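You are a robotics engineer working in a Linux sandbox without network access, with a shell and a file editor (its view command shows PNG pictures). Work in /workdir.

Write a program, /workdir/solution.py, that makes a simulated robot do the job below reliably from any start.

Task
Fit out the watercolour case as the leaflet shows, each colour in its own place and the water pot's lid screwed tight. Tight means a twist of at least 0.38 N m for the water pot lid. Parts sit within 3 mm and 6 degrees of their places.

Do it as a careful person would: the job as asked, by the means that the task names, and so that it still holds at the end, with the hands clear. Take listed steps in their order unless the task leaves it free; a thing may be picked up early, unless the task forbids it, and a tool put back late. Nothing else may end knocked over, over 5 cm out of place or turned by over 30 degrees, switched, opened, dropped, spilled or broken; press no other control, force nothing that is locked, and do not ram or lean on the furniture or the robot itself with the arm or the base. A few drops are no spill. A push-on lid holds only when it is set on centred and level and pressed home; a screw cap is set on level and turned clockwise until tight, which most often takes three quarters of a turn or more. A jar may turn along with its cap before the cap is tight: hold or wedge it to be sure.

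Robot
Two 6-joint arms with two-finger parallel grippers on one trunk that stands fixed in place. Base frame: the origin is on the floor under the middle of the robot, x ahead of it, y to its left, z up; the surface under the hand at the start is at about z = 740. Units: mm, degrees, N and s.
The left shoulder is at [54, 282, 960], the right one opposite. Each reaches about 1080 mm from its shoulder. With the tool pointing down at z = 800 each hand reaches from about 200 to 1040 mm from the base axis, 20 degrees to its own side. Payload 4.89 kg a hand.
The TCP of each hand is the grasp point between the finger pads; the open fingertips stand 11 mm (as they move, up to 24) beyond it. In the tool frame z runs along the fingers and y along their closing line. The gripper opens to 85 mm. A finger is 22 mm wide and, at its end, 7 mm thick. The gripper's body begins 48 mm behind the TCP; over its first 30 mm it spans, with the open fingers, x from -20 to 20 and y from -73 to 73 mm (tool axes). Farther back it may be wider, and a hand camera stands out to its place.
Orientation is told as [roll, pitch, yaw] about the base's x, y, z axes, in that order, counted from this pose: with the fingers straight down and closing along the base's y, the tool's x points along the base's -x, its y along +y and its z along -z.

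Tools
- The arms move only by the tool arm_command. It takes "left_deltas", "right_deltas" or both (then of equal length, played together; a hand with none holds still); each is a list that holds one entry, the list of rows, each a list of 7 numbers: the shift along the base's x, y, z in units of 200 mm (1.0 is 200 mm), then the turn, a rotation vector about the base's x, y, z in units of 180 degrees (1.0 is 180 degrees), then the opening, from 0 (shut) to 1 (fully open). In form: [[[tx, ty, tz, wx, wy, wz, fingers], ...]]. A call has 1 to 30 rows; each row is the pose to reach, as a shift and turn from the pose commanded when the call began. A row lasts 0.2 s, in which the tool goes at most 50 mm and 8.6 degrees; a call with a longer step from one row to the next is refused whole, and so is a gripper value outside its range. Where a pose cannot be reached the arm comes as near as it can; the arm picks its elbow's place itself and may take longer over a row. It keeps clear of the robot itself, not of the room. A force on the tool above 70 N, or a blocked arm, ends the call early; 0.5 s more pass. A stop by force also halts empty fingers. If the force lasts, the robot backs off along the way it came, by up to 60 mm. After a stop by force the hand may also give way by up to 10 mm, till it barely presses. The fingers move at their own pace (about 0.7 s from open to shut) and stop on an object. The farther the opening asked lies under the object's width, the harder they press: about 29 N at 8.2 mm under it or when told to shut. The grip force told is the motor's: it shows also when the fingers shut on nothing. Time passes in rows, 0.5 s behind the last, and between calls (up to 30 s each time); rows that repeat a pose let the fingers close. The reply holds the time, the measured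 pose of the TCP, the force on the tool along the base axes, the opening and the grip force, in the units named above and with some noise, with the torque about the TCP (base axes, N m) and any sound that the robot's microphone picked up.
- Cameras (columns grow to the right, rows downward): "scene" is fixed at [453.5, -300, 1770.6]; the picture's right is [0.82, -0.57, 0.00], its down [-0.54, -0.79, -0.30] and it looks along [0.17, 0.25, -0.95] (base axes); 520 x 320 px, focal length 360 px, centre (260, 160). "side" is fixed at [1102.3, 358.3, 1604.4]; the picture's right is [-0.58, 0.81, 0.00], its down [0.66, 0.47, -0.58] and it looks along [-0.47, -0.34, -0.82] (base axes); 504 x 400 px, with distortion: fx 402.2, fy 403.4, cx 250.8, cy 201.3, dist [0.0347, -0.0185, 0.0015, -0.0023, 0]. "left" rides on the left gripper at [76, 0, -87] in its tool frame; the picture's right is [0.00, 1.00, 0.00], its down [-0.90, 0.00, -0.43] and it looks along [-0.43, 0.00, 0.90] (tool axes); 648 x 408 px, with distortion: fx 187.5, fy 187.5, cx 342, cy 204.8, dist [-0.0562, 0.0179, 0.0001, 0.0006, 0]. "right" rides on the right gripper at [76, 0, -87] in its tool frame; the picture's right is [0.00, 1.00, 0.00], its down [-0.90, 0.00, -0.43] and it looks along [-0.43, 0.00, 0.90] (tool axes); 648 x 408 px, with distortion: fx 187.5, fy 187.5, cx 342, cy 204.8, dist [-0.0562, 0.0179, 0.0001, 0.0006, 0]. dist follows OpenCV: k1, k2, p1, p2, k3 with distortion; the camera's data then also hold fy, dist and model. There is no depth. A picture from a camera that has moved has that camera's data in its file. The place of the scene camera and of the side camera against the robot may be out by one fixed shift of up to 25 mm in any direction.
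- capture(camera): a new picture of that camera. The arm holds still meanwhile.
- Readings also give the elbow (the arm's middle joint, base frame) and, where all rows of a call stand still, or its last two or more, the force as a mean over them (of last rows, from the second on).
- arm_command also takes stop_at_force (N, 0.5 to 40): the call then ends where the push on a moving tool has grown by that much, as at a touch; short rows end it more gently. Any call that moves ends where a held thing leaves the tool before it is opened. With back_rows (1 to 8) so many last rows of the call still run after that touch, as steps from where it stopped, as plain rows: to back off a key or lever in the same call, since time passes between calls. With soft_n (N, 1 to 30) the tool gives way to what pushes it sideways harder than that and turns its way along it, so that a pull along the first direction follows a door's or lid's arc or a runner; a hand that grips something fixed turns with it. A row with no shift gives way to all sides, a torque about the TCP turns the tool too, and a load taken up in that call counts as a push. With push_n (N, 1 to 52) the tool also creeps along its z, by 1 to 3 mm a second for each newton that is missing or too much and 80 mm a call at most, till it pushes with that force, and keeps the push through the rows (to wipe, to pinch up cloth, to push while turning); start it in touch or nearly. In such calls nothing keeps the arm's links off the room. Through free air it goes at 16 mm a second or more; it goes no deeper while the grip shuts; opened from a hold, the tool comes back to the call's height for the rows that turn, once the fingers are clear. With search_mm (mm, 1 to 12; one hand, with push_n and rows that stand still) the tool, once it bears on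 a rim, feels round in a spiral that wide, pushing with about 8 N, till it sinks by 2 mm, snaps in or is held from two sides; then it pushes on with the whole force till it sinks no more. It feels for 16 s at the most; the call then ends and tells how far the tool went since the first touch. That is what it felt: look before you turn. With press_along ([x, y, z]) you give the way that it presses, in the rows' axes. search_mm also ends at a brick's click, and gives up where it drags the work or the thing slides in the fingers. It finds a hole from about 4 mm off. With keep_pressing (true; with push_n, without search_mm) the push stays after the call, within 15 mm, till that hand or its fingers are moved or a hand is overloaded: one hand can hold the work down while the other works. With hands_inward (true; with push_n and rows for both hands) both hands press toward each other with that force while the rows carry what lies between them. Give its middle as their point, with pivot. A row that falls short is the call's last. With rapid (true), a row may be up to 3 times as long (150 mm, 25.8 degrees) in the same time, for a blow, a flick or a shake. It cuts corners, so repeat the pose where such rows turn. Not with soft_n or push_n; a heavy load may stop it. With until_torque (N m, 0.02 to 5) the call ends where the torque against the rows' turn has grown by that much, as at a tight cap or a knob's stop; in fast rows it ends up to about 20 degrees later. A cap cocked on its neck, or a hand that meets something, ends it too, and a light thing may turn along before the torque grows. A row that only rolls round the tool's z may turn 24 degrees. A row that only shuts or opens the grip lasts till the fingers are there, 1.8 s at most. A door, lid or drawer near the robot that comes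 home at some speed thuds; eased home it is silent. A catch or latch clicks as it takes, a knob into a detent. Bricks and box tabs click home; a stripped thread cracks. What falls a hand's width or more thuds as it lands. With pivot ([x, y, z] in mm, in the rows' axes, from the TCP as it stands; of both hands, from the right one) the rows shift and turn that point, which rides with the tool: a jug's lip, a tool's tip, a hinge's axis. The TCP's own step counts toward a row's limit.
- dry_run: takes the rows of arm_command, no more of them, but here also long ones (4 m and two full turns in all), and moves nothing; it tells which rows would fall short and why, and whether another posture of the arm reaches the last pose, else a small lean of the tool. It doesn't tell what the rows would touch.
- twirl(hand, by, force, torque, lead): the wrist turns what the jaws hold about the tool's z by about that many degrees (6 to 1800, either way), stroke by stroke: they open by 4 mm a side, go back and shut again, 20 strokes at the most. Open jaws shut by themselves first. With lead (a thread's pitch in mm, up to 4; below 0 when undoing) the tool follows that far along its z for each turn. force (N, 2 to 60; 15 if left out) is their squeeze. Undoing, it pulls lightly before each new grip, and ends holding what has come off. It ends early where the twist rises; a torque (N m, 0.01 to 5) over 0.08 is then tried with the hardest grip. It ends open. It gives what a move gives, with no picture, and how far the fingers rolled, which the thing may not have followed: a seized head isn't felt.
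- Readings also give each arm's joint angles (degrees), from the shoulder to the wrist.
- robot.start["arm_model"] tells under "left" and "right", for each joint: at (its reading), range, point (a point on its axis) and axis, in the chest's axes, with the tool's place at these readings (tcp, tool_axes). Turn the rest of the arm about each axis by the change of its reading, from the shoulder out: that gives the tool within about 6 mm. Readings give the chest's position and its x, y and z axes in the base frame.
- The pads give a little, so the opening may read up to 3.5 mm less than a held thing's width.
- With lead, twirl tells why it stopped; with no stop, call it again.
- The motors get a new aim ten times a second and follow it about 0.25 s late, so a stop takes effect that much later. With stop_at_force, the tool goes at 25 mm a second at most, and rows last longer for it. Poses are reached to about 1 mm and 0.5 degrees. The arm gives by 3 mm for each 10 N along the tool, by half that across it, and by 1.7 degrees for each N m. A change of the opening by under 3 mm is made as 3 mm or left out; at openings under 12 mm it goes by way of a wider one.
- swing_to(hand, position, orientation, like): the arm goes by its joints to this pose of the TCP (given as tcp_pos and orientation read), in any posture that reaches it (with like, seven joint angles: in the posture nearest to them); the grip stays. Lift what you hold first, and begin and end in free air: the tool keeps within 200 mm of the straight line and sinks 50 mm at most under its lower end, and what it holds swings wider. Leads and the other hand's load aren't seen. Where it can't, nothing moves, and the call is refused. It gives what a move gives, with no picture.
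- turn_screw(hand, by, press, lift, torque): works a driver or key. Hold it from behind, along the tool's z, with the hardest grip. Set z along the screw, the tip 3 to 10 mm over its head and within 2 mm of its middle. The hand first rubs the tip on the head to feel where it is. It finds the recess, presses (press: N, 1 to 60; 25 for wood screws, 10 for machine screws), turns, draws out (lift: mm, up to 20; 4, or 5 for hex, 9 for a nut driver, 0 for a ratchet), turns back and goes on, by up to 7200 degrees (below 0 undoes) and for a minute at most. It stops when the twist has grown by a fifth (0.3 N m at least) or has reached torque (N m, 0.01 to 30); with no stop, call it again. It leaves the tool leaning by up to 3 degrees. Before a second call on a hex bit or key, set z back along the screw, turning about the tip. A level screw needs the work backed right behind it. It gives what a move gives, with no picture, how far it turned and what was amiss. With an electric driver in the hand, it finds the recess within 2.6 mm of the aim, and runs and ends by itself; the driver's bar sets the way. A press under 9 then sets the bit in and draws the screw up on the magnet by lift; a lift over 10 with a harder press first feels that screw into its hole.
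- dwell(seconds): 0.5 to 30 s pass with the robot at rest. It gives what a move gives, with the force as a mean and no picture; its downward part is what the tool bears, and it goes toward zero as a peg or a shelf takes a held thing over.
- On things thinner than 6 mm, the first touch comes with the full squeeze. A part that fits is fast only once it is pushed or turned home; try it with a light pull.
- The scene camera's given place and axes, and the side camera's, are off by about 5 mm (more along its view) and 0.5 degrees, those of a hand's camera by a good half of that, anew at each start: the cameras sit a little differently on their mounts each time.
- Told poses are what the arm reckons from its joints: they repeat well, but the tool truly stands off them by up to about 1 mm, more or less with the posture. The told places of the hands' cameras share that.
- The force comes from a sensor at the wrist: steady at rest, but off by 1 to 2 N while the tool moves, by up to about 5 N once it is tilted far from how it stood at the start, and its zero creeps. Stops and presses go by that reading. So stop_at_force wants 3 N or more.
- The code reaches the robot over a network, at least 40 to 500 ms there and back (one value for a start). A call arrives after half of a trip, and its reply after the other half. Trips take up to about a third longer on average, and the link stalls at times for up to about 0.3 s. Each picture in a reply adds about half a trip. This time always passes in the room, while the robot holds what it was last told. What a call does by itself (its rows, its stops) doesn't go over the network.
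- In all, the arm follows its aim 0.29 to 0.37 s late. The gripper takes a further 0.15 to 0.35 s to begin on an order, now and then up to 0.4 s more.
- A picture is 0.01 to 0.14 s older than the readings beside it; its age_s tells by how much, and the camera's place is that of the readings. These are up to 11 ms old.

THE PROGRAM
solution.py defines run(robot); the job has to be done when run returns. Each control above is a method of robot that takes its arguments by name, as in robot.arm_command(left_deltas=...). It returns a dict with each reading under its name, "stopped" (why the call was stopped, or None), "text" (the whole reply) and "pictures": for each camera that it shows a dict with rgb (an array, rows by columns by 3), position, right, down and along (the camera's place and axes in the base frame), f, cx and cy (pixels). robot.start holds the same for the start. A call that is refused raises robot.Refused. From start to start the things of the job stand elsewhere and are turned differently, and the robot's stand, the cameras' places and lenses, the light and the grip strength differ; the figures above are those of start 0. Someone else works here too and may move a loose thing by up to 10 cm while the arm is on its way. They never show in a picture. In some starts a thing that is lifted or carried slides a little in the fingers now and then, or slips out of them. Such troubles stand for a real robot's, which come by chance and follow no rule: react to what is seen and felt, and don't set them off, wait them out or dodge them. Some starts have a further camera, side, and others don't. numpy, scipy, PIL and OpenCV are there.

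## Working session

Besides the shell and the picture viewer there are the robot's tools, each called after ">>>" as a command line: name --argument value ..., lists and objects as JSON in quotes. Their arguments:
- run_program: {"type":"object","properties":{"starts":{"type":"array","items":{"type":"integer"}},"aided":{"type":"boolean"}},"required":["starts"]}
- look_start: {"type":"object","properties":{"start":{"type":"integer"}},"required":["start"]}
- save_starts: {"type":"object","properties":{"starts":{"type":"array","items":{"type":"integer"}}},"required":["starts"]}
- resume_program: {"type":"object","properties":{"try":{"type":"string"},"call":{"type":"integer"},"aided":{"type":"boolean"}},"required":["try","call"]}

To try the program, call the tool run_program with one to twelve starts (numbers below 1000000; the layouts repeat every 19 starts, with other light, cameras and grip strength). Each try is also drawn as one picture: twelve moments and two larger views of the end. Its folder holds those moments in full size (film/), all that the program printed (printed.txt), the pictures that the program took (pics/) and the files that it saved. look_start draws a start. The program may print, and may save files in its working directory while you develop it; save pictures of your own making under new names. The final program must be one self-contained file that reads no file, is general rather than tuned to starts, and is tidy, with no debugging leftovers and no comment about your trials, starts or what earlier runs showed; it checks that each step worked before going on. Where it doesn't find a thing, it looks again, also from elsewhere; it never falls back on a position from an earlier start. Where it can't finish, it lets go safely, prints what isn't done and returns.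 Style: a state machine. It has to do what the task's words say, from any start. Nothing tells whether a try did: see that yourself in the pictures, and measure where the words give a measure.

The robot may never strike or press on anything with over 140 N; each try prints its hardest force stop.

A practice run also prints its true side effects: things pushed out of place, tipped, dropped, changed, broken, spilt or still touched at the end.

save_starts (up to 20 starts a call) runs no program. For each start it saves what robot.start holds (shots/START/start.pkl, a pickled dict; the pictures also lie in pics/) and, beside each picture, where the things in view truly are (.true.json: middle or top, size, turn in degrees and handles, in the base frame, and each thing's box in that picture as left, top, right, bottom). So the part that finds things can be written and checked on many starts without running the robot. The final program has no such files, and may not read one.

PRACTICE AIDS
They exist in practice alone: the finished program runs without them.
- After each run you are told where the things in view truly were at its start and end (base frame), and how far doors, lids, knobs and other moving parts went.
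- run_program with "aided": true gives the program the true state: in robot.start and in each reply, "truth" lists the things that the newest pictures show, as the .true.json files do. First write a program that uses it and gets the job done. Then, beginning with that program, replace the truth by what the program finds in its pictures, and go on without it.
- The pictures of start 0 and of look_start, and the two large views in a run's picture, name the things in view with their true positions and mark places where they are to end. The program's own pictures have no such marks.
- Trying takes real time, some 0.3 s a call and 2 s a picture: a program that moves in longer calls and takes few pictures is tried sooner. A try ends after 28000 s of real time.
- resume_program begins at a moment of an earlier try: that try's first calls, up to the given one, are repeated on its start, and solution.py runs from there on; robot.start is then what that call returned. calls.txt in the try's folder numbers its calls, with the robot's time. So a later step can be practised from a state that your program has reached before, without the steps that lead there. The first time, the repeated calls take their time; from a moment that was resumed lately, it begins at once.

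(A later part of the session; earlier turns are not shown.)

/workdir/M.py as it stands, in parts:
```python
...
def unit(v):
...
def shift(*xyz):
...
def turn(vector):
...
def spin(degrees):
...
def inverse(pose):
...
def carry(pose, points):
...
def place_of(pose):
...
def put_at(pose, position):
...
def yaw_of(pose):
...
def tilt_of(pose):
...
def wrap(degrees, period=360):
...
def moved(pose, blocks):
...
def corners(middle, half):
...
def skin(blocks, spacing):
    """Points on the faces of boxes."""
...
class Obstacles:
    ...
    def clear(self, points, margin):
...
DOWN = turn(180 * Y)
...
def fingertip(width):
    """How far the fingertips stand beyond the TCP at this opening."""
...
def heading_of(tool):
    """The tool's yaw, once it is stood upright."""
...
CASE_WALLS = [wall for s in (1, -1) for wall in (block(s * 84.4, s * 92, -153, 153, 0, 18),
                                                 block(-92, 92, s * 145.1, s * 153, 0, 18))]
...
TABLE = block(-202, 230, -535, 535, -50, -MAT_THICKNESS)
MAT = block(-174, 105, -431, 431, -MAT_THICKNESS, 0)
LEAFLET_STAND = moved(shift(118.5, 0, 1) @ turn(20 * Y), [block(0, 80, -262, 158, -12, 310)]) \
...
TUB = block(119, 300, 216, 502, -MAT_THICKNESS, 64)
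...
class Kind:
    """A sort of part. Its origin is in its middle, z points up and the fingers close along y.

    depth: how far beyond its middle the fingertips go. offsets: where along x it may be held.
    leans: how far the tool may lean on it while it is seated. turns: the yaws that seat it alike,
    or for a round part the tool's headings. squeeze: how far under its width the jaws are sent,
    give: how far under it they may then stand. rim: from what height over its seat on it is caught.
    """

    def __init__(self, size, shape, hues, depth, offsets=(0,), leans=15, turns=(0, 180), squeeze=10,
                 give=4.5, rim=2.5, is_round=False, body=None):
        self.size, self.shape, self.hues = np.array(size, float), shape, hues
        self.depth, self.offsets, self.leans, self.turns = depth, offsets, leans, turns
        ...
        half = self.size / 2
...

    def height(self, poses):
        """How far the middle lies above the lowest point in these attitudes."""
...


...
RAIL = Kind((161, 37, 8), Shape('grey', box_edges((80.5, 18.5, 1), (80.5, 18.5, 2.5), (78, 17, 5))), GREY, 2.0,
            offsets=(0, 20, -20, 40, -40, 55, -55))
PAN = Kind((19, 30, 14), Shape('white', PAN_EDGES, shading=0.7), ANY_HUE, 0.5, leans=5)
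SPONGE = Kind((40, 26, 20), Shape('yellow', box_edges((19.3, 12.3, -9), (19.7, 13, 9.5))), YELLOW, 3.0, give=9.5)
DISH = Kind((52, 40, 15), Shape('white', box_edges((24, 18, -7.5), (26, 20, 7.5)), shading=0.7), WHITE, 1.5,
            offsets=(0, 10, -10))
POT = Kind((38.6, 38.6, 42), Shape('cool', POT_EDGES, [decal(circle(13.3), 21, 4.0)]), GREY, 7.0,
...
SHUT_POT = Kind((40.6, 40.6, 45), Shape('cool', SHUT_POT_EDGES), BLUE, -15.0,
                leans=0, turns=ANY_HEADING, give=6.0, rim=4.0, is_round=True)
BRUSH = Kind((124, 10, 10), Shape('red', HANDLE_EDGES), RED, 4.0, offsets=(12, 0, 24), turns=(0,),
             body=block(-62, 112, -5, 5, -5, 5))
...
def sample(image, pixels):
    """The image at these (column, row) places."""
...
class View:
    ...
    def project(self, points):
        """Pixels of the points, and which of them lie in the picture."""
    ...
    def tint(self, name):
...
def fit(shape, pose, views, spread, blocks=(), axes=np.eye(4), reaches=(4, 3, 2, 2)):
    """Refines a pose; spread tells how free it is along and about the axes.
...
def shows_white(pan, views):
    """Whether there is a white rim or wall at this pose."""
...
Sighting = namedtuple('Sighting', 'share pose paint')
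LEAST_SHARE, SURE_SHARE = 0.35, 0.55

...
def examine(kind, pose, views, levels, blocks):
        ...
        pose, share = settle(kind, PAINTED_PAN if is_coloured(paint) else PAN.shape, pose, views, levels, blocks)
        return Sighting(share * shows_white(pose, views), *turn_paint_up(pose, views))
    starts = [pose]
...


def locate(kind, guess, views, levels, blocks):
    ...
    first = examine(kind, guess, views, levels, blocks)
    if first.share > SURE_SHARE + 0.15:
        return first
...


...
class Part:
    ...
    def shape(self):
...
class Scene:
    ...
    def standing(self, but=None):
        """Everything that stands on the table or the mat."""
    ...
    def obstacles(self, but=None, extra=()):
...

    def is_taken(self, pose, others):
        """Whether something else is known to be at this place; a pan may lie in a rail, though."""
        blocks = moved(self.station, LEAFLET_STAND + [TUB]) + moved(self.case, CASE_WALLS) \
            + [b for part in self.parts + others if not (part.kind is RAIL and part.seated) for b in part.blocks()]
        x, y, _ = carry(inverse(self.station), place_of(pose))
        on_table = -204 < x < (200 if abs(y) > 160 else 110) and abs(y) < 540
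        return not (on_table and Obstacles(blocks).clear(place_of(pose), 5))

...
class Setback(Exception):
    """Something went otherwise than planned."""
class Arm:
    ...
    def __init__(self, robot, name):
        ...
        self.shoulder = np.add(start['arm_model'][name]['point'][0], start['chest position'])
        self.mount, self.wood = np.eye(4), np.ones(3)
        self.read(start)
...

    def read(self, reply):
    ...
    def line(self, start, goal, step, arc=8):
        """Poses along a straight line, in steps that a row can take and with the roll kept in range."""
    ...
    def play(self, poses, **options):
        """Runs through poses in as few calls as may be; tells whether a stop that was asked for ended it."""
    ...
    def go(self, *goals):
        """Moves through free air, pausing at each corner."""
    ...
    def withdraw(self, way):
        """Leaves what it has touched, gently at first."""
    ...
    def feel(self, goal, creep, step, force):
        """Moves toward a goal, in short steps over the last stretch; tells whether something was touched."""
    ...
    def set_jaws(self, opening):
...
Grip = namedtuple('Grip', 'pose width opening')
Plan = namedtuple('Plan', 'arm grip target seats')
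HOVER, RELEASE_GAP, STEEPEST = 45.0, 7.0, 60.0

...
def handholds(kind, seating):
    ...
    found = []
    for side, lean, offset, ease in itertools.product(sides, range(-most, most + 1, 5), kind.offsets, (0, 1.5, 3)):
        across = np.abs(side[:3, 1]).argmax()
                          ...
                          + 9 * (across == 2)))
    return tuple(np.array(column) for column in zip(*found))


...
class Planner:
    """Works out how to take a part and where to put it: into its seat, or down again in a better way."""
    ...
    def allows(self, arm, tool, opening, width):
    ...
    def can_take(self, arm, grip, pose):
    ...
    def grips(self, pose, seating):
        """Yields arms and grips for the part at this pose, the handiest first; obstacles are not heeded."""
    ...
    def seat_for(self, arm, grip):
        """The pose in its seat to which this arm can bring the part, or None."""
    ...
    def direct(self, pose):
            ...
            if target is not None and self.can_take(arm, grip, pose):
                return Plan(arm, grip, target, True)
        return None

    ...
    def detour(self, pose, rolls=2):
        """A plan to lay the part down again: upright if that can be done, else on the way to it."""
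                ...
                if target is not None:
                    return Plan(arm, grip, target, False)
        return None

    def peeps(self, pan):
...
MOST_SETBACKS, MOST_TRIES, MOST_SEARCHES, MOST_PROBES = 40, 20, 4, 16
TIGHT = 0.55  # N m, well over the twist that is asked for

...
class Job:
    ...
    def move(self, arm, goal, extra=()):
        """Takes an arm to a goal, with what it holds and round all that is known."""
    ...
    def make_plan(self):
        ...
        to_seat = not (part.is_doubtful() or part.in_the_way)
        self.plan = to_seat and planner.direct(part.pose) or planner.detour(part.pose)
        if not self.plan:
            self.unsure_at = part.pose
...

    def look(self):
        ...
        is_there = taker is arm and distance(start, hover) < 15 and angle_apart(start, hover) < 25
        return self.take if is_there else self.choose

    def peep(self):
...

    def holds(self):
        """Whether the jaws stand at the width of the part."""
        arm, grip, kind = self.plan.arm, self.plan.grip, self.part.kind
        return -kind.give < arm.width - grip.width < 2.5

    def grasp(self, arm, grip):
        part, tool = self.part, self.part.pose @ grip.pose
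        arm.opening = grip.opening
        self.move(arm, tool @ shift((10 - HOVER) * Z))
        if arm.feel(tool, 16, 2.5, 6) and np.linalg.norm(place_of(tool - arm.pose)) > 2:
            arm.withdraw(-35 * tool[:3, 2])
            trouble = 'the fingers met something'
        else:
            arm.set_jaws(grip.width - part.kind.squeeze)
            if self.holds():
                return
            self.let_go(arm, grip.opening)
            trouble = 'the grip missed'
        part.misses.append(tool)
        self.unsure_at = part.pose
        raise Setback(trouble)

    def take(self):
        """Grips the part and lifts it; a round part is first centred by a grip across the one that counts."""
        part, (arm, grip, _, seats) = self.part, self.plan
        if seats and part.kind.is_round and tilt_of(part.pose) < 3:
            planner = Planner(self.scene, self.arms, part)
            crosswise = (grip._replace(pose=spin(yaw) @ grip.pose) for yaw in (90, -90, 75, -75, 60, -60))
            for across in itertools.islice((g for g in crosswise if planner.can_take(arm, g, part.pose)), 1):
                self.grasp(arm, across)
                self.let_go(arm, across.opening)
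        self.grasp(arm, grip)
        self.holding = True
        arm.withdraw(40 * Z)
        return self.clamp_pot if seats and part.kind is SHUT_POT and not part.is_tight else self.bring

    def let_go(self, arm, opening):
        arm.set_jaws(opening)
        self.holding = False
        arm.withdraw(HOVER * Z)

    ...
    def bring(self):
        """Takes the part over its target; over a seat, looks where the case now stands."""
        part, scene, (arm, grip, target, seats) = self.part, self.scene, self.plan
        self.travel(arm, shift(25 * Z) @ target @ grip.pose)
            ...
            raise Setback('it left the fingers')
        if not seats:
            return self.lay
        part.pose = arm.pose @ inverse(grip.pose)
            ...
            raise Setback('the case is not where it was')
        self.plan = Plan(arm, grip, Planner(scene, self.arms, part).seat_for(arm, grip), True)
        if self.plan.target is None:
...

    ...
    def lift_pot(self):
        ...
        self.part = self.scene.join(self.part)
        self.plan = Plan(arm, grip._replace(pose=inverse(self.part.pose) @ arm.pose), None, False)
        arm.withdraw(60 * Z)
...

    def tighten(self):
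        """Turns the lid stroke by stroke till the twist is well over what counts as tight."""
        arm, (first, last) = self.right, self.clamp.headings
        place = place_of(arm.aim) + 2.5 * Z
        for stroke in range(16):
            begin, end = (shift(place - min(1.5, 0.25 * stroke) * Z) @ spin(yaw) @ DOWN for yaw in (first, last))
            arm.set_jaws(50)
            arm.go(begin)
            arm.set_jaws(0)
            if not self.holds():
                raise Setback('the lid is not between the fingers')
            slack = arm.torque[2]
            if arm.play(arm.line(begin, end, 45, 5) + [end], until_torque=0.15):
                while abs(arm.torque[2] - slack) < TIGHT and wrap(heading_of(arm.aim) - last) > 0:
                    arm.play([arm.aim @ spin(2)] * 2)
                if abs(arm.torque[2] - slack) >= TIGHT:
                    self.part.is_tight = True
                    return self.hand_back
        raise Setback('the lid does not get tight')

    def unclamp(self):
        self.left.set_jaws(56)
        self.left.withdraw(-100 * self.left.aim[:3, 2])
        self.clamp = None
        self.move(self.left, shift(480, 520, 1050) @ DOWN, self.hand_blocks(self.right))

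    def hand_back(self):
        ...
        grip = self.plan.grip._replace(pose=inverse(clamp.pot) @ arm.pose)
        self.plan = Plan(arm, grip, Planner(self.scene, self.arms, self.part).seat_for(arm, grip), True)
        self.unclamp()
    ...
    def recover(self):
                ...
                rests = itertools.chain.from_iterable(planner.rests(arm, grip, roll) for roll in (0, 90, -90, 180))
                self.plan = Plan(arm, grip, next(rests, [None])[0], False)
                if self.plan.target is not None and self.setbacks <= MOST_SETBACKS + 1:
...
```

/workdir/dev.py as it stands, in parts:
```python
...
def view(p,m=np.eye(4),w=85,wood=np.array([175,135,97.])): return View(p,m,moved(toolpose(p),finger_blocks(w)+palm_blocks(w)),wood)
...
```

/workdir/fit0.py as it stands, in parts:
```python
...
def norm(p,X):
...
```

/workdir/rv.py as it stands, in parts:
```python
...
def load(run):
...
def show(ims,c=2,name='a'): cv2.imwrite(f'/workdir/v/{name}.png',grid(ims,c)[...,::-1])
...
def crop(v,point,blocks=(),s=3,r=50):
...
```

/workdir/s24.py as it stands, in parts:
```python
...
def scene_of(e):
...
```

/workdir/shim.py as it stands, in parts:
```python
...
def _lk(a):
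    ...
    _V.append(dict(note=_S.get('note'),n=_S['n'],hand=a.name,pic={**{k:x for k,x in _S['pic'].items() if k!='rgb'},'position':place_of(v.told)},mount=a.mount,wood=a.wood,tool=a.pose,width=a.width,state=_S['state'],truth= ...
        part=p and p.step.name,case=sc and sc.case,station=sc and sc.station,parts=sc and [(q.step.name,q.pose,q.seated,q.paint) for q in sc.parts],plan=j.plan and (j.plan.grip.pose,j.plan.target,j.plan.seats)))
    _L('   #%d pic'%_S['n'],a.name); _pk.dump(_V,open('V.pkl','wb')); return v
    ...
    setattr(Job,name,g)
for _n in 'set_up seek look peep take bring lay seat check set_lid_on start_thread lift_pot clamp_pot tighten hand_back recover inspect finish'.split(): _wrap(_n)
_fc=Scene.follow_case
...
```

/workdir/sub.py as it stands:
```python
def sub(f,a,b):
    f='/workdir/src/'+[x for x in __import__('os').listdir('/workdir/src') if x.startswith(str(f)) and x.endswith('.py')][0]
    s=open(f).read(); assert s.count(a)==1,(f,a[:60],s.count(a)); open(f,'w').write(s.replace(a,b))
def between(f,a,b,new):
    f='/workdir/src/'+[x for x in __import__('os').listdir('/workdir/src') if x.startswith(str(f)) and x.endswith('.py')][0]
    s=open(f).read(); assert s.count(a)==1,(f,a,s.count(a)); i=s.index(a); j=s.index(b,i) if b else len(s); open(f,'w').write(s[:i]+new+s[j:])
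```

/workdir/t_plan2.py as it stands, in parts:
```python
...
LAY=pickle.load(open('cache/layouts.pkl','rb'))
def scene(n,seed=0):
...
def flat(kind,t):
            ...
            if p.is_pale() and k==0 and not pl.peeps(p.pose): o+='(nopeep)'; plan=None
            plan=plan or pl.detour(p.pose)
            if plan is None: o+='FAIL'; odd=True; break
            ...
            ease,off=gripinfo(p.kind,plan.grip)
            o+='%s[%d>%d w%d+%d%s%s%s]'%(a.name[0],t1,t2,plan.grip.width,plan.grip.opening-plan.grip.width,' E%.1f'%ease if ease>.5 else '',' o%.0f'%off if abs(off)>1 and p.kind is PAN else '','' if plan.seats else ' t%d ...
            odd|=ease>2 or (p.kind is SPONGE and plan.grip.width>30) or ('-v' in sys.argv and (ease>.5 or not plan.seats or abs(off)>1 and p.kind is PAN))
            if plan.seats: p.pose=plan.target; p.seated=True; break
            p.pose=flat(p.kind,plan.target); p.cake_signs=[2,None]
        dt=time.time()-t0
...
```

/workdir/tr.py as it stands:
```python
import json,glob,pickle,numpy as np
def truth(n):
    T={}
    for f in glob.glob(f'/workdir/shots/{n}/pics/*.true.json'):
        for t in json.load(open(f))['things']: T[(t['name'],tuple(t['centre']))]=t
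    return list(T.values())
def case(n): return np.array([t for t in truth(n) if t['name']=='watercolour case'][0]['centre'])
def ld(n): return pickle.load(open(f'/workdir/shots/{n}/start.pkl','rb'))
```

View /workdir/v/a.png

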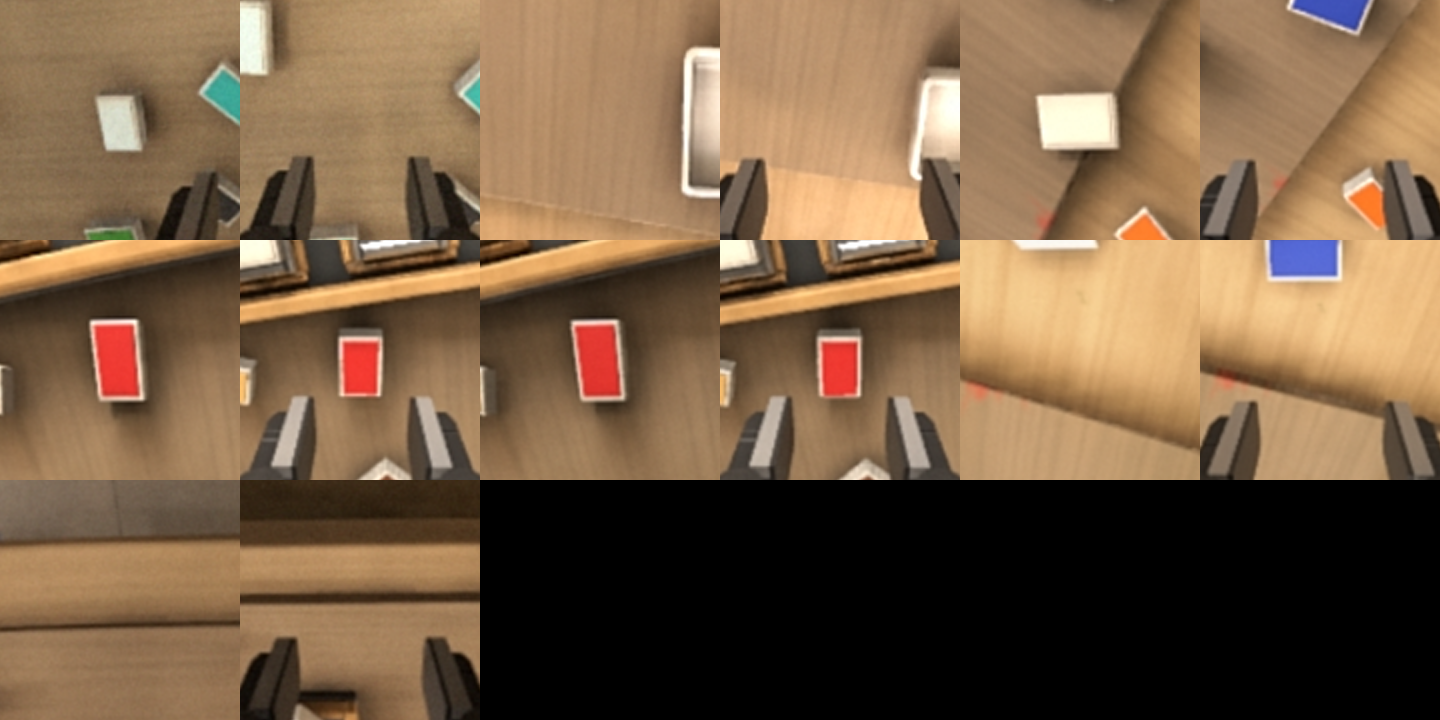

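```bash
cd /workdir && export OMP_NUM_THREADS=1 && cat > s50.py <<'EOF'
from s24 import *
import re
def W(pan,views,q=90):
    points = carry(pan, skin([(np.eye(4), PAN.size / 2 - 1)], 3))
    return np.median(np.percentile([sample(view.tint('white'), view.project(points)[0]) / view.wood[2] for view in views], q, axis=1))
R=[]
for run in ['022_start%d'%s for s in range(100,112)]:
    V=load(run); ns=sorted(V)
    for a,b in zip(ns,ns[1:]):
        e=V[b]
        if e['state']=='look' and V[a]['state']=='look' and b-a<=3 and e['part'].endswith('pan') and e['part']==V[a]['part']:
            sc=scene_of(e); p=[p for p in sc.parts if p.step.name==e['part']][0]; vs=[V[a]['view'],e['view']]
            c=[t for t in e['truth'] or [] if 'pan' in t['name']]
            if not c: continue
            t=min(c,key=lambda t:np.linalg.norm(t['centre']-place_of(p.pose)))
            if np.linalg.norm(t['centre']-place_of(p.pose))<3:
                pose,sh=fit(p.shape(),p.pose,vs,[2,2,1,2,2,4])
                R.append((round(W(pose,vs),2),round(W(pose,vs,95),2),round(sh,2),run[-3:],b,e['part']))
R.sort(); print(len(R)); [print(r) for r in R[:12]]; print(np.percentile([r[0] for r in R],[10,50,90]))
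EOF
python s50.py; for r in 104 108 110; do echo == $r; grep -B12 -m1 'not go into' runs/022_start$r/log.txt | cut -c1-260 | sed 's/stopped in row/STOP/' | grep -v pic | tail -9; done
```

```text
222
(np.float32(0.53), np.float32(0.6), np.float64(0.78), '108', 239, 'red pan')
(np.float32(0.57), np.float32(0.64), np.float64(0.78), '108', 221, 'red pan')
(np.float32(0.61), np.float32(0.69), np.float64(0.49), '104', 388, 'orange pan')
(np.float32(0.64), np.float32(0.7), np.float64(0.81), '108', 257, 'red pan')
(np.float32(0.64), np.float32(0.72), np.float64(0.63), '100', 166, 'yellow pan')
(np.float32(0.65), np.float32(0.78), np.float64(0.76), '108', 235, 'beige pan')
(np.float32(0.66), np.float32(0.72), np.float64(0.79), '108', 176, 'yellow pan')
(np.float32(0.72), np.float32(0.78), np.float64(0.7), '111', 179, 'red pan')
(np.float32(0.73), np.float32(0.82), np.float64(0.82), '108', 253, 'beige pan')
(np.float32(0.76), np.float32(0.8), np.float64(0.84), '108', 387, 'beige pan')
(np.float32(0.76), np.float32(0.89), np.float64(0.58), '110', 164, 'red pan')
(np.float32(0.77), np.float32(0.81), np.float64(0.79), '104', 432, 'red pan')
[0.87 1.36 2.02]
== 104
 734.0    #408 l 16  o20 [760.3, -117.9, 815.8] [0.1, -0.3, -89.8] F [0.1, -0.2, -0.4] T [0.02, 0.02, 0.01] w 29.9 24.2  
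 734.0   held TRUE red paint pan e[ 0.3 -0.   2.8] t1 y90.0 case (715.2 -159.6 749.1|t0.0 y0.4)
 734.0 seat red pan cpu152
 735.3    #410 l 2  o20 [760.6, -116.3, 808.6] [0.1, -0.3, -89.8] F [0.7, -0.1, 1.5] T [0.0, 0.09, 0.01] w 29.9 23.7  
 738.5    #411 l 14 {'stop_at_force': 4} o20 [759.8, -116.7, 793.0] [0.1, -0.3, -89.8] F [0.6, -0.2, 1.6] T [0.04, 0.06, 0.02] w 29.9 24.5 STOP 13 (left hand): the force on the tool changed by as much as was asked; the commanded pose now lies on the 
 738.5   height 2.8
 745.8    #412 l 3 {'push_n': 8, 'search_mm': 4} o20 [761.2, -117.3, 792.8] [-0.5, 0.1, -89.3] F [-0.6, 0.2, 1.3] T [-0.05, 0.07, -0.01] w 29.9 24.1 STOP 3 (left hand): it sank and bears again, or is held from two sides; the commanded pose is now the
 747.6    #413 l 5  o20 [761.0, -117.0, 822.2] [-0.5, 0.1, -89.3] F [0.9, -0.9, -0.5] T [0.14, 0.14, 0.0] w 29.9 24.7  
 747.6   SETBACK it does not go into its seat
== 108
 688.0    #392 r 13  o20 [798.3, -117.1, 814.7] [0.0, 0.4, 89.9] F [-0.3, -0.8, 0.7] T [0.09, -0.09, 0.02] w 30.1 37.1  
 688.0   held TRUE beige paint pan e[-0.7  0.7  2.7] t1 y-90.0 case (814.5 -159.7 748.7|t0.0 y-0.2)
 688.0 seat beige pan cpu56
 689.4    #394 r 2  o20 [798.6, -117.2, 807.8] [0.0, 0.3, 89.9] F [-0.7, -0.6, 0.5] T [0.05, -0.11, 0.02] w 30.1 36.5  
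 692.3    #395 r 14 {'stop_at_force': 4} o20 [798.5, -117.4, 792.4] [0.0, 0.3, 89.9] F [-0.4, -0.2, 1.2] T [0.01, -0.08, 0.01] w 30.1 36.7 STOP 11 (right hand): the force on the tool changed by as much as was asked; the commanded pose now lies on the
 692.3   height 2.7
 698.8    #396 r 3 {'push_n': 8, 'search_mm': 4} o20 [799.6, -115.1, 792.7] [-0.1, 0.8, 90.3] F [-0.9, -2.0, 1.5] T [0.06, -0.14, 0.0] w 30.1 36.6 STOP 3 (right hand): it sank and bears again, or is held from two sides; the commanded pose is now the 
 700.5    #397 r 5  o20 [799.7, -115.1, 822.5] [-0.1, 0.8, 90.3] F [-0.6, -0.6, -0.6] T [0.06, -0.11, 0.0] w 30.1 36.6  
 700.5   SETBACK it does not go into its seat
== 110
 595.0    #318 r 9  o16 [711.1, -116.4, 812.8] [0.2, 0.1, 0.2] F [0.0, -0.8, 0.3] T [0.11, 0.0, -0.01] w 18.0 11.6  
 595.0   held  case (665.2 -59.7 748.9|t0.0 y-0.1)
 595.0 seat sponge cpu32
 596.8    #320 r 2  o16 [711.2, -116.5, 805.4] [0.2, 0.0, 0.2] F [0.5, -0.2, 0.7] T [0.02, 0.07, 0.01] w 18.0 11.2  
 599.1    #321 r 14 {'stop_at_force': 4} o16 [711.3, -116.3, 794.3] [0.2, 0.0, 0.2] F [0.1, -0.4, 1.3] T [0.05, 0.0, -0.01] w 18.0 11.3 STOP 7 (right hand): the force on the tool changed by as much as was asked; the commanded pose now lies on the row
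 599.1   height 6.6
 606.3    #322 r 3 {'push_n': 8, 'search_mm': 4} o16 [711.7, -114.0, 793.9] [0.6, 0.6, 1.2] F [0.8, -0.1, 0.8] T [0.03, 0.09, -0.01] w 18.0 11.8 STOP 3 (right hand): it sank and bears again, or is held from two sides; the commanded pose is now the me
 608.3    #323 r 5  o16 [711.3, -114.0, 823.6] [0.5, 0.4, 1.3] F [-0.1, -0.7, 0.2] T [0.1, -0.01, -0.03] w 18.0 11.6  
 608.3   SETBACK it does not go into its seat
```

```bash
cd /workdir && export OMP_NUM_THREADS=1 && python - <<'EOF'
from sub import *
between(8,"    for side, lean, offset, ease in itertools.product(sides","    return tuple(np.array(column)",
"""    for side, lean, offset, ease in itertools.product(sides, range(-most, most + 1, 5), kind.offsets, (0, 1.5)):
        along, across = np.abs(side[:3, :2]).argmax(0)
        width, aside = kind.size[across], offset * kind.size[along] * np.eye(3)[along]
        pose = shift(aside) @ side @ turn(lean * Y) @ DOWN @ shift((depth - ease - fingertip(width)) * Z)
        found.append((pose, width, 2 * ease + 6 * abs(offset - kind.offsets[0]) + 0.2 * abs(lean) * seating
                      + 9 * (across == 2)))
""")
sub(3,"offsets: where along x it may be held.","offsets: where along a side it may be held.")
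sub(3,"offsets=(0, 20, -20, 40, -40, 55, -55))","offsets=(0, 0.12, -0.12, 0.24, -0.24, 0.34, -0.34))")
sub(3,"ANY_HUE, 0.5, leans=5)","ANY_HUE, 0.5,\n           offsets=(0, 0.18, -0.18, 0.36, -0.36), leans=5)")
sub(3,"YELLOW, 3.0, give=9.5)","YELLOW, 3.0,\n              offsets=(0, 0.2, -0.2), give=9.5)")
sub(3,"offsets=(0, 10, -10))","offsets=(0, 0.2, -0.2))")
sub(3,"offsets=(12, 0, 24)","offsets=(0.1, 0, 0.2)")
EOF
(python t_plan2.py 'range(0,19,2)' '[0]' -v > o1.txt 2>&1 & python t_plan2.py 'range(1,19,2)' '[0]' -v > o2.txt 2>&1; wait); cat o1.txt o2.txt | sort -n
```

```text
0 [764. -61.]: front r:FAIL white p:(nopeep)l[4>5 w19+14 t0>0]l[0>0 w30+14] orange :l[0>0 w19+14 t0>0]l[0>0 w30+14] teal pa:l[24>45 w30+14 t89>19]l[0>0 w30+14] 3s
1 [ 715. -160.]: pink pa:l[0>0 w19+14 t0>0]l[0>0 w30+14] teal pa:l[19>49 w30+14 t89>20]l[0>0 w30+14] 1s
2 [715. -11.]: white p:l[2>39 w30+14 t52>10]l[0>0 w30+14] beige p:(nopeep)l[0>0 w19+14 t0>0]l[0>0 w30+14] 1s
3 [715.  40.]: white p:l[34>54 w30+14 E6.6 o2 t109>20]l[0>0 w30+14] orange :l[0>0 w30+6 o-7] purple :l[20>20 w19+14 t0>0]r[0>0 w30+14] blue pa:l[5>5 w30+9 E2.1 o-7] 1s
4 [816. -12.]: red pan:r[25>45 w30+14 t90>19]l[0>0 w30+14] purple :l[0>0 w30+14 o-3] 0s
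5 [715.  -9.]: white p:l[24>45 w30+14 t89>19]l[0>0 w30+14] yellow :l[0>0 w19+14 t0>0]r[0>0 w30+14] black p:r[19>49 w30+14 t89>20]r[0>0 w30+14] 1s
6 [815.  40.]: white p:(nopeep)l[2>0 w19+14 t2>0]l[0>0 w30+14] lid:r[2>10 w40+14 t9>0]r[0>0 w40+14] 1s
7 [665. -10.]: white p:(nopeep)l[0>0 w30+14 t0>0]l[0>0 w30+14] green p:l[0>0 w19+14 t0>0]l[0>0 w30+14] beige p:(nopeep)l[0>0 w19+14 t0>0]r[0>0 w30+14] 1s
8 [815.  40.]: back ra:l[4>4 w37+14 E3.4] orange :l[0>0 w30+9 o7] sponge:r[3>20 w26+14 t21>0]r[0>0 w26+14] lid:r[2>5 w40+14 t7>0]r[0>0 w40+14] 1s
9 [ 715. -160.]: white p:(nopeep)l[0>0 w19+14 t0>0]l[0>0 w30+14] pink pa:l[14>54 w30+14 E3.3 t89>20]l[0>0 w30+14] black p:l[24>45 w30+14 t89>19]l[0>0 w30+14] 1s
10 [664.  40.]: purple :l[0>0 w19+14 t0>0]l[0>0 w30+14] sponge:r[0>0 w40+14 t0>0]r[0>0 w26+14] 1s
11 [715.  40.]: brown p:l[0>0 w19+14 t0>0]l[0>0 w30+14] 1s
12 [666. -60.]: yellow :l[0>0 w30+14 o7] blue pa:FAIL(2s) green p:l[0>0 w19+14 t0>0]l[0>0 w30+14] sponge:r[0>0 w40+14 t0>0]r[0>0 w26+14] 3s
13 [ 815. -160.]: white p:l[4>5 w30+14 E1.5] orange :r[4>4 w30+14 E2.1 o-7] red pan:l[0>0 w19+14 t0>0]r[0>0 w30+14] purple :r[0>0 w30+14 o7] blue pa:l[0>0 w30+14 o-3] beige p:(nopeep)r[10>9 w30+14 t0>0]r[0>0 w30+14] brown p:l[5>5 w30+14 E1.8 o-3] black p:l[15>14 w19+14 t0>0]r[4>5 w30+14 E1.5] sponge:r[5>30 w40+14 t29>0]r[0>0 w26+14] 2s
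14 [815. -10.]: teal pa:l[0>0 w19+14 o-5 t0>0]l[0>0 w30+14] 1s
15 [665. -60.]: red pan:l[0>0 w19+14 t0>0]l[0>0 w30+14] 1s
16 [ 815. -109.]: white p:(nopeep)l[5>5 w30+14 t0>0]l[0>0 w30+14] orange :l[5>4 w30+14 E1.5] pink pa:l[0>0 w30+14 t0>0]r[0>0 w30+14] purple :r[4>5 w30+14 E1.8 o-3] brown p:l[0>0 w30+9 o-7] black p:l[0>0 w30+14 o3] water p:r[26>60 w38+14 t95>9]r[0>0 w38+14] 2s
17 [715. -10.]: orange :l[0>0 w19+14 t0>0]r[0>0 w30+14] purple :l[0>0 w19+14 t0>0]r[0>0 w30+14] 1s
18 [715.  40.]: red pan:l[0>0 w30+6 o-7] purple :l[0>0 w19+14 t0>0]l[0>0 w30+14] 1s
```

```bash
cd /workdir && export OMP_NUM_THREADS=1 && cat > s51.py <<'EOF'
from t_plan2 import *
def top(S,centre,r=90,s=3):
    im=np.full((2*r*s,2*r*s,3),255,np.uint8)
    B=moved(S.station,[TABLE,MAT])+S.standing()
    for b in sorted(B,key=lambda b:corners(*b)[:,2].max()):
        C=corners(*b); z=C[:,2].max(); P=np.c_[-(C[:,1]-centre[1])+r,-(C[:,0]-centre[0])+r]*s
        h=cv2.convexHull(P.astype(np.int32)); g=int(np.clip(230-(z-740)*4,40,255)); cv2.fillConvexPoly(im,h,(g,g,min(255,g+20))); cv2.polylines(im,[h],True,(0,0,0))
    return im
if __name__=='__main__':
    ims=[]
    for n,name in ((0,'front rail'),(12,'blue pan')):
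        S=scene(n); p=[p for p in S.parts if p.step.name==name][0]; print(place_of(p.pose),tilt_of(p.pose),yaw_of(p.pose),place_of(inverse(S.station)@p.pose))
        ims.append(top(S,place_of(p.pose),110,2))
    V=load('022_start107'); ims.append(cv2.resize(crop(V[214]['view'],[740,381,750],[],2,110),(440,440)))
    show(ims,3)
EOF
python s51.py
```

```text
[ 698.03 -345.44  748.59] 1.4562630709728912 90.01287648955548 [ -64.75 -285.21   -0.71]
[741.01 381.06 747.17] 0.0001404295447675763 89.02391473850798 [ 74.04 441.23  -1.97]Traceback (most recent call last):
  File "/workdir/s51.py", line 14, in <module>
    V=load('022_start107'); ims.append(cv2.resize(crop(V[214]['view'],[740,381,750],[],2,110),(440,440)))
      ^^^^
NameError: name 'load' is not defined. Did you mean: 'float'?
```

View /workdir/v/a.png

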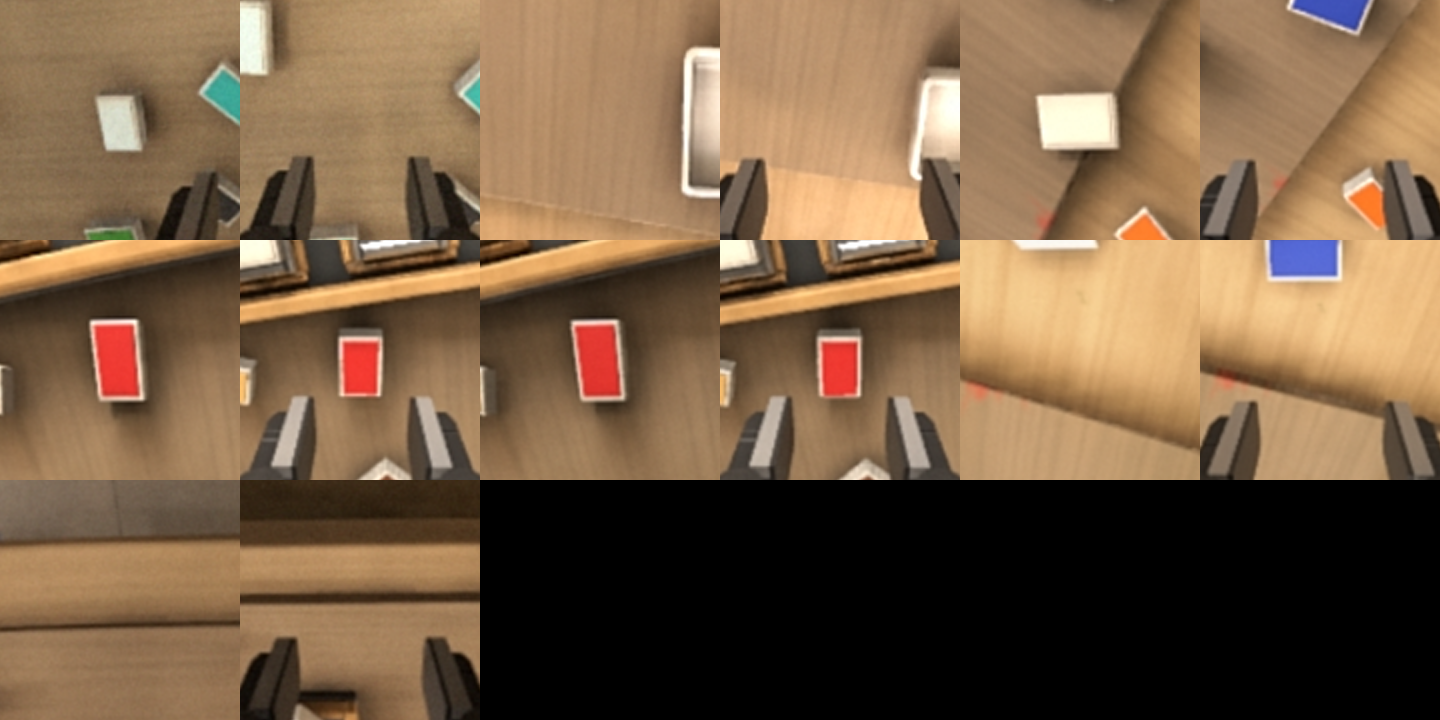

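```bash
cd /workdir && export OMP_NUM_THREADS=1 && sed -i 's/^from t_plan2 import \*/from rv import *\nfrom t_plan2 import */; s/for n,name in ((0,.front rail.),(12,.blue pan.)):/for n,name in ((12,"blue pan"),):/' s51.py && python s51.py
```

```text
[741.01 381.06 747.17] 0.0001404295447675763 89.02391473850798 [ 74.04 441.23  -1.97]
```

View /workdir/v/a.png

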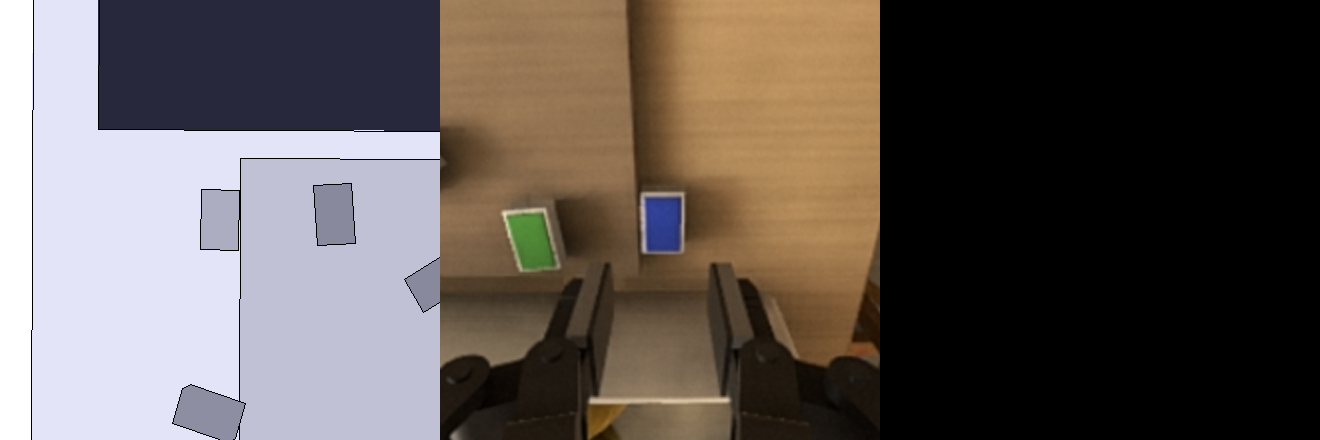

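```bash
cd /workdir && export OMP_NUM_THREADS=1 && python - <<'EOF'
from sub import *
# ---- plan purposes and the nudge
sub(8,"Plan = namedtuple('Plan', 'arm grip target seats')\n","Plan = namedtuple('Plan', 'arm grip target purpose')\nSEAT, LAY, NUDGE = 'seat', 'lay', 'nudge'\n")
sub(8,"return Plan(arm, grip, target, True)","return Plan(arm, grip, target, SEAT)")
sub(8,"return Plan(arm, grip, target, False)\n        return None\n",'''return Plan(arm, grip, target, LAY)
        return None

    def nudge(self, pose):
        """A plan to slide a part that the fingertips barely reach, between open jaws, to where it can be held."""
        body, handy = skin(self.kind.body, 12.0), {}
        for arm, grip in self.grips(pose, False):
            grip = grip._replace(pose=grip.pose @ shift(-1.5 * Z))
            closing = (pose @ grip.pose)[:3, 1]
            if abs(closing[2]) > 0.3 or grip.opening > grip.width + 9 or not self.can_take(arm, grip, pose):
                continue
            for way in np.outer([25, -25], closing * [1, 1, 0]).round():
                target = shift(way) @ pose
                if tuple(way) not in handy:
                    points = carry(target, body)
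                    is_borne = not any(self.obstacles.clear(point - 25 * Z, 0) for point in points)
                    handy[tuple(way)] = is_borne and self.obstacles.clear(points + 3 * Z, 2) and self.detour(target)
                if handy[tuple(way)] and self.allows(arm, target @ grip.pose, grip.opening, grip.opening):
                    return Plan(arm, grip, target, NUDGE)
        return None
''')
sub(9,"""        self.plan = to_seat and planner.direct(part.pose) or planner.detour(part.pose)
""","""        self.plan = to_seat and planner.direct(part.pose) or planner.detour(part.pose) or planner.nudge(part.pose)
""")
sub(9,"""        return self.take if is_there else self.choose
""","""        if not is_there:
            return self.choose
        return self.nudge if self.plan.purpose == NUDGE else self.take
""")
between(9,"    def holds(self):","    def let_go(self","""    def holds(self):
        \"\"\"Whether the jaws stand at the width of the part.\"\"\"
        width, kind = self.plan.grip.width, self.part.kind
        return -kind.give * kind.stretch(width) < self.plan.arm.width - width < 2.5

    def miss(self, grip, trouble):
        \"\"\"Notes a grip that failed, so that another is tried next; gives the setback.\"\"\"
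        self.part.misses.append(self.part.pose @ grip.pose)
        self.unsure_at = self.part.pose
        return Setback(trouble)

    def enclose(self, arm, grip):
        \"\"\"Brings the open fingers down on both sides of the part.\"\"\"
        tool = self.part.pose @ grip.pose
        arm.opening = grip.opening
        self.move(arm, tool @ shift((10 - HOVER) * Z))
        if arm.feel(tool, 16, 2.5, 6) and np.linalg.norm(place_of(tool - arm.pose)) > 2:
            arm.withdraw(-35 * tool[:3, 2])
            raise self.miss(grip, 'the fingers met something')

    def grasp(self, arm, grip):
        self.enclose(arm, grip)
        self.holding, kind = True, self.part.kind
        arm.set_jaws(grip.width - kind.squeeze * kind.stretch(grip.width))
        if not self.holds():
            self.let_go(arm, grip.opening)
            raise self.miss(grip, 'the grip missed')

    def nudge(self):
        \"\"\"Slides the part along between the open fingers, to be taken anew.\"\"\"
        part, (arm, grip, target, _) = self.part, self.plan
        self.enclose(arm, grip)
        way = place_of(target - part.pose)
        arm.feel(shift(way + unit(way) * (grip.opening - grip.width) / 2) @ arm.aim, 30, 2, 8)
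        arm.go(shift(-unit(way) * (grip.opening - grip.width) / 2) @ arm.aim)
        part.pose = put_at(part.pose, [*(arm.pose @ inverse(grip.pose))[:2, 3], part.pose[2, 3]])
        arm.withdraw(HOVER * Z)
        return self.choose

    def take(self):
        \"\"\"Grips the part and lifts it; a round part is first centred by a grip across the one that counts.\"\"\"
        part, (arm, grip, _, purpose) = self.part, self.plan
        if purpose == SEAT and part.kind.is_round and tilt_of(part.pose) < 3:
            planner = Planner(self.scene, self.arms, part)
            crosswise = (grip._replace(pose=spin(yaw) @ grip.pose) for yaw in (90, -90, 75, -75, 60, -60))
            for across in itertools.islice((g for g in crosswise if planner.can_take(arm, g, part.pose)), 1):
                self.grasp(arm, across)
                self.let_go(arm, across.opening)
        self.grasp(arm, grip)
        arm.withdraw(40 * Z)
        return self.clamp_pot if purpose == SEAT and part.kind is SHUT_POT and not part.is_tight else self.bring

""")
sub(9,"part, scene, (arm, grip, target, seats) = self.part","part, scene, (arm, grip, target, purpose) = self.part")
sub(9,"        if not seats:\n            return self.lay","        if purpose == LAY:\n            return self.lay")
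sub(9,"Planner(scene, self.arms, part).seat_for(arm, grip), True)","Planner(scene, self.arms, part).seat_for(arm, grip), SEAT)")
sub(9,"@ arm.pose), None, False)","@ arm.pose), None, SEAT)")
sub(9,"self.part).seat_for(arm, grip), True)","self.part).seat_for(arm, grip), SEAT)")
sub(9,"next(rests, [None])[0], False)","next(rests, [None])[0], LAY)")
sub(3,'''    def height(self, poses):''','''    def stretch(self, width):
        """By what factor squeeze and give grow in a hold across this width."""
        return max(1.0, width / self.size[1])

    def height(self, poses):''')
# ---- a clear pan needs no white rim
sub(5,"LEAST_SHARE, SURE_SHARE = 0.35, 0.55","LEAST_SHARE, SURE_SHARE, CLEAR_SHARE = 0.35, 0.55, 0.7")
sub(5,"Sighting(share * shows_white(pose, views), *turn","Sighting(share * (share > CLEAR_SHARE or shows_white(pose, views)), *turn")
sub(5,"first.share > SURE_SHARE + 0.15","first.share > CLEAR_SHARE")
# ---- a seated rail is not found twice
between(6,"    def is_taken(self","        x, y, _ = carry(inverse(self.station)",'''    def is_taken(self, pose, others):
        """Whether something else is known to be at this place; a seated rail may bear things, all but at its middle."""
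        blocks = moved(self.station, LEAFLET_STAND + [TUB]) + moved(self.case, CASE_WALLS)
        for part in self.parts + others:
            blocks += [(part.pose, np.array([10, 2, 0]))] if part.kind is RAIL and part.seated else part.blocks()
''')
s=open('shim.py').read().replace('j.plan.seats','j.plan.purpose').replace("'set_up seek look peep take","'set_up seek look peep nudge take"); open('shim.py','w').write(s)
s=open('t_plan2.py').read().replace('plan.seats','(plan.purpose==SEAT)').replace("plan=plan or pl.detour(p.pose)","plan=plan or pl.detour(p.pose) or pl.nudge(p.pose)").replace("p.pose=flat(p.kind,plan.target); p","o+='NUDGE'*(plan.purpose==NUDGE); odd|=plan.purpose==NUDGE; p.pose=plan.target if plan.purpose==NUDGE else flat(p.kind,plan.target); p").replace("odd|=ease>2 or ","odd|=")
open('t_plan2.py','w').write(s)
EOF
python t_plan2.py '[12]' 'range(4)'; grep -n "is_taken" src/*.py
```

```text
12 [666. -60.]: blue pa:l[0>0 w19+9 E3.0 t0>0]NUDGEl[0>0 w19+14 t0>0]l[0>0 w30+14](3s) sponge:r[0>0 w40+14 t0>0]r[0>0 w26+14] 4s
12 [666. -59.]: blue pa:l[0>0 w19+9 E3.0 t0>0]NUDGEl[0>0 w19+14 t0>0]l[0>0 w30+14](2s) sponge:r[0>0 w40+14 t0>0]r[0>0 w26+14] 3s
12 [666. -60.]: blue pa:l[0>0 w19+9 E3.0 t0>0]NUDGEl[0>0 w19+14 t0>0]l[0>0 w30+14](2s) sponge:r[0>0 w40+14 t0>0]r[0>0 w26+14] 4s
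12 [667. -62.]: blue pa:l[0>0 w19+9 E3.0 t0>0]NUDGEl[0>0 w19+14 t0>0]l[0>0 w30+14](2s) sponge:r[0>0 w40+14 t0>0]r[0>0 w26+14] 3s
src/6_scene.py:220:    def is_taken(self, pose, others):
src/6_scene.py:243:                near = [] if self.is_taken(guess, sure) else self.best_views(views, guess)
src/6_scene.py:250:                    (sure if part.share > SURE_SHARE and not self.is_taken(part.pose, sure) else faint).append(part)
src/6_scene.py:256:            if part.share > LEAST_SHARE and not self.is_taken(part.pose, sure):
```

```bash
cd /workdir && export OMP_NUM_THREADS=1 && python - <<'EOF'
from sub import *
sub(6,"np.array([10, 2, 0])","np.ones(3)")
between(9,"    def tighten(self):","    def unclamp(self):",'''    def tighten(self):
        """Turns the lid stroke by stroke till the twist is well over what counts as tight."""
        arm, (first, last) = self.right, self.clamp.headings
        place, twists = place_of(arm.aim) + 2.5 * Z, list(TWISTS)
        for stroke in range(16):
            begin, end = (shift(place - min(1.5, 0.25 * stroke) * Z) @ spin(yaw) @ DOWN for yaw in (first, last))
            arm.set_jaws(50)
            arm.go(begin)
            arm.set_jaws(0)
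            if not self.holds():
                raise Setback('the lid is not between the fingers')
            slack = arm.torque[2]
            if not arm.play(arm.line(begin, end, 45, 5) + [end], until_torque=0.15):
                continue
            for _ in range(min(11, int(wrap(heading_of(arm.aim) - last) / 2) + 1)):
                arm.play([arm.aim @ spin(2)] * 2)
                if abs(arm.torque[2] - slack) >= twists[0]:
                    self.part.is_tight = True
                    return self.hand_back
            if wrap(heading_of(arm.aim) - last) > 0:
                self.left.set_jaws(48)
                self.left.set_jaws(0)
                twists = twists[1:] or twists
        raise Setback('the lid does not get tight')

''')
sub(9,"TIGHT = 0.55  # N m, well over the twist that is asked for","TWISTS = 0.53, 0.49, 0.46, 0.43  # N m: well over what is asked, less so each time that the pot turns in the left hand")
EOF
grep -n TIGHT src/*.py; awk 'length>120' src/*.py
```

```text
(no output)
```

```bash
cd /workdir && python - <<'EOF'
from sub import *
sub(9,'''"""Turns the lid stroke by stroke till the twist is well over what counts as tight."""''','''"""Turns the lid stroke by stroke till it is tight; where the pot turns along, the left hand grips it anew."""''')
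EOF
for t in 816.3 906.2; do grep -B9 "^ $t   SETBACK" runs/022_start111/log.txt | cut -c1-230 | sed 's/stopped in row/STOP/' | grep -v pic; echo; done;  grep -B7 "^ 883.5   SETBACK" runs/022_start109/log.txt | cut -c1-230 | sed 's/stopped in row/STOP/' | grep -v pic
```

```text
 805.6    #389 r 6  o53 [832.7, -625.1, 812.1] [-8.0, -25.2, 95.9] F [0.9, -1.6, 1.1] T [0.14, 0.13, 0.09] w 52.9 0.2  
 805.6   seen (837.9 -599.2 758.4|t93.6 y-7.0) 0.72  plan right False (837.1 -605.5 772.6|t24.0 h94.2) > (859.7 -441.1 780.5|t60.0 h-74.8) w39/53
 805.6 take water pot cpu39
 807.8    #391 r 2  o53 [835.6, -619.5, 805.1] [-4.9, -23.6, 95.1] F [1.0, -1.5, 1.2] T [0.13, 0.13, 0.08] w 52.9 0.0  
 811.2    #392 r 12 {'stop_at_force': 6} o53 [837.4, -605.7, 773.0] [-4.9, -23.6, 95.1] F [1.5, -1.2, 1.0] T [0.1, 0.21, 0.11] w 52.9 0.0  
 813.8    #393 r 2  o29 [837.5, -605.9, 772.9] [-4.9, -23.6, 95.1] F [1.4, -1.1, 1.1] T [0.08, 0.19, 0.1] w 36.4 43.0  
 816.3    #394 r 6  o29 [836.8, -605.3, 812.6] [-4.9, -23.6, 95.1] F [0.9, -1.4, 0.7] T [0.15, 0.13, 0.05] w 28.8 0.6 STOP 6 (right hand): the held thing left the tool; the commanded pose is now the measured one 
 816.3   SETBACK STOP 6 (right hand): the held thing left the tool; the commanded pose is now the measured one

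 885.3    #426 r 2  o29 [857.3, -432.0, 785.1] [0.3, -0.1, 17.5] F [0.1, -0.3, 0.1] T [0.05, 0.01, 0.03] w 35.6 43.2  
 887.3    #427 r 2  o53 [857.3, -432.0, 785.2] [0.3, -0.1, 17.5] F [0.2, 0.1, 0.2] T [0.01, 0.04, 0.03] w 52.9 0.0  
 889.5    #428 r 6  o53 [857.2, -431.7, 830.1] [0.3, -0.1, 17.5] F [-0.3, -0.1, -0.3] T [0.04, -0.04, 0.01] w 52.9 0.1  
 893.2    #429 r 13  o53 [857.7, -431.4, 820.4] [-0.3, 0.3, -73.1] F [0.1, -0.5, 0.3] T [0.1, 0.03, 0.03] w 52.9 0.1  
 896.7    #430 r 12 {'stop_at_force': 6} o53 [857.3, -432.0, 785.5] [-0.3, 0.3, -73.0] F [-0.2, 0.2, 0.3] T [-0.02, -0.01, 0.03] w 52.9 0.1  
 899.2    #431 r 2  o29 [857.3, -432.0, 785.8] [-0.3, 0.3, -73.0] F [-0.4, -0.2, 0.7] T [0.05, -0.02, 0.04] w 35.6 42.4  
 902.1    #432 r 6  o29 [857.2, -431.7, 825.4] [-0.2, 0.2, -73.0] F [0.4, -0.3, -0.1] T [0.07, 0.06, 0.02] w 32.5 22.1  
 902.1 bring water pot cpu41
 906.2    #433 r 15  o29 [861.1, -224.0, 822.3] [0.0, -0.1, 0.2] F [-1.7, -2.3, 7.4] T [0.08, 0.07, 0.04] w 32.5 22.0  
 906.2   SETBACK it left the fingers

 862.9    #506 r 2  o53 [914.7, -340.1, 785.3] [-0.1, 0.2, -167.7] F [0.2, -0.6, 0.6] T [0.09, 0.08, 0.0] w 52.4 0.0  
 864.9    #507 r 6  o53 [914.5, -340.1, 830.3] [-0.1, 0.2, -167.7] F [0.3, -0.3, -1.1] T [0.06, 0.08, -0.03] w 52.4 0.1  
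 870.4    #508 r 23  o53 [844.5, -340.1, 869.2] [0.1, 0.0, -24.8] F [0.9, -0.4, 0.1] T [0.06, 0.17, 0.0] w 52.4 0.0  
 875.8    #509 r 23  o53 [914.9, -339.6, 820.4] [0.3, 0.0, 102.1] F [1.0, -0.4, 0.3] T [0.06, 0.18, 0.01] w 52.4 0.1  
 879.0    #510 r 12 {'stop_at_force': 6} o53 [915.1, -339.5, 785.6] [0.2, 0.0, 102.1] F [0.4, -0.1, 0.3] T [0.03, 0.09, 0.0] w 52.4 0.2  
 881.5    #511 r 2  o29 [915.1, -339.5, 785.7] [0.2, 0.0, 102.1] F [0.6, -0.3, 0.5] T [0.04, 0.12, 0.0] w 35.6 28.6  
 883.5    #512 r 6  o29 [914.8, -340.5, 825.4] [0.2, 0.0, 102.1] F [0.8, -0.8, -0.8] T [0.13, 0.16, -0.03] w 26.7 0.0 STOP 6 (right hand): the held thing left the tool; the commanded pose is now the measured one 
 883.5   SETBACK STOP 6 (right hand): the held thing left the tool; the commanded pose is now the measured one
```

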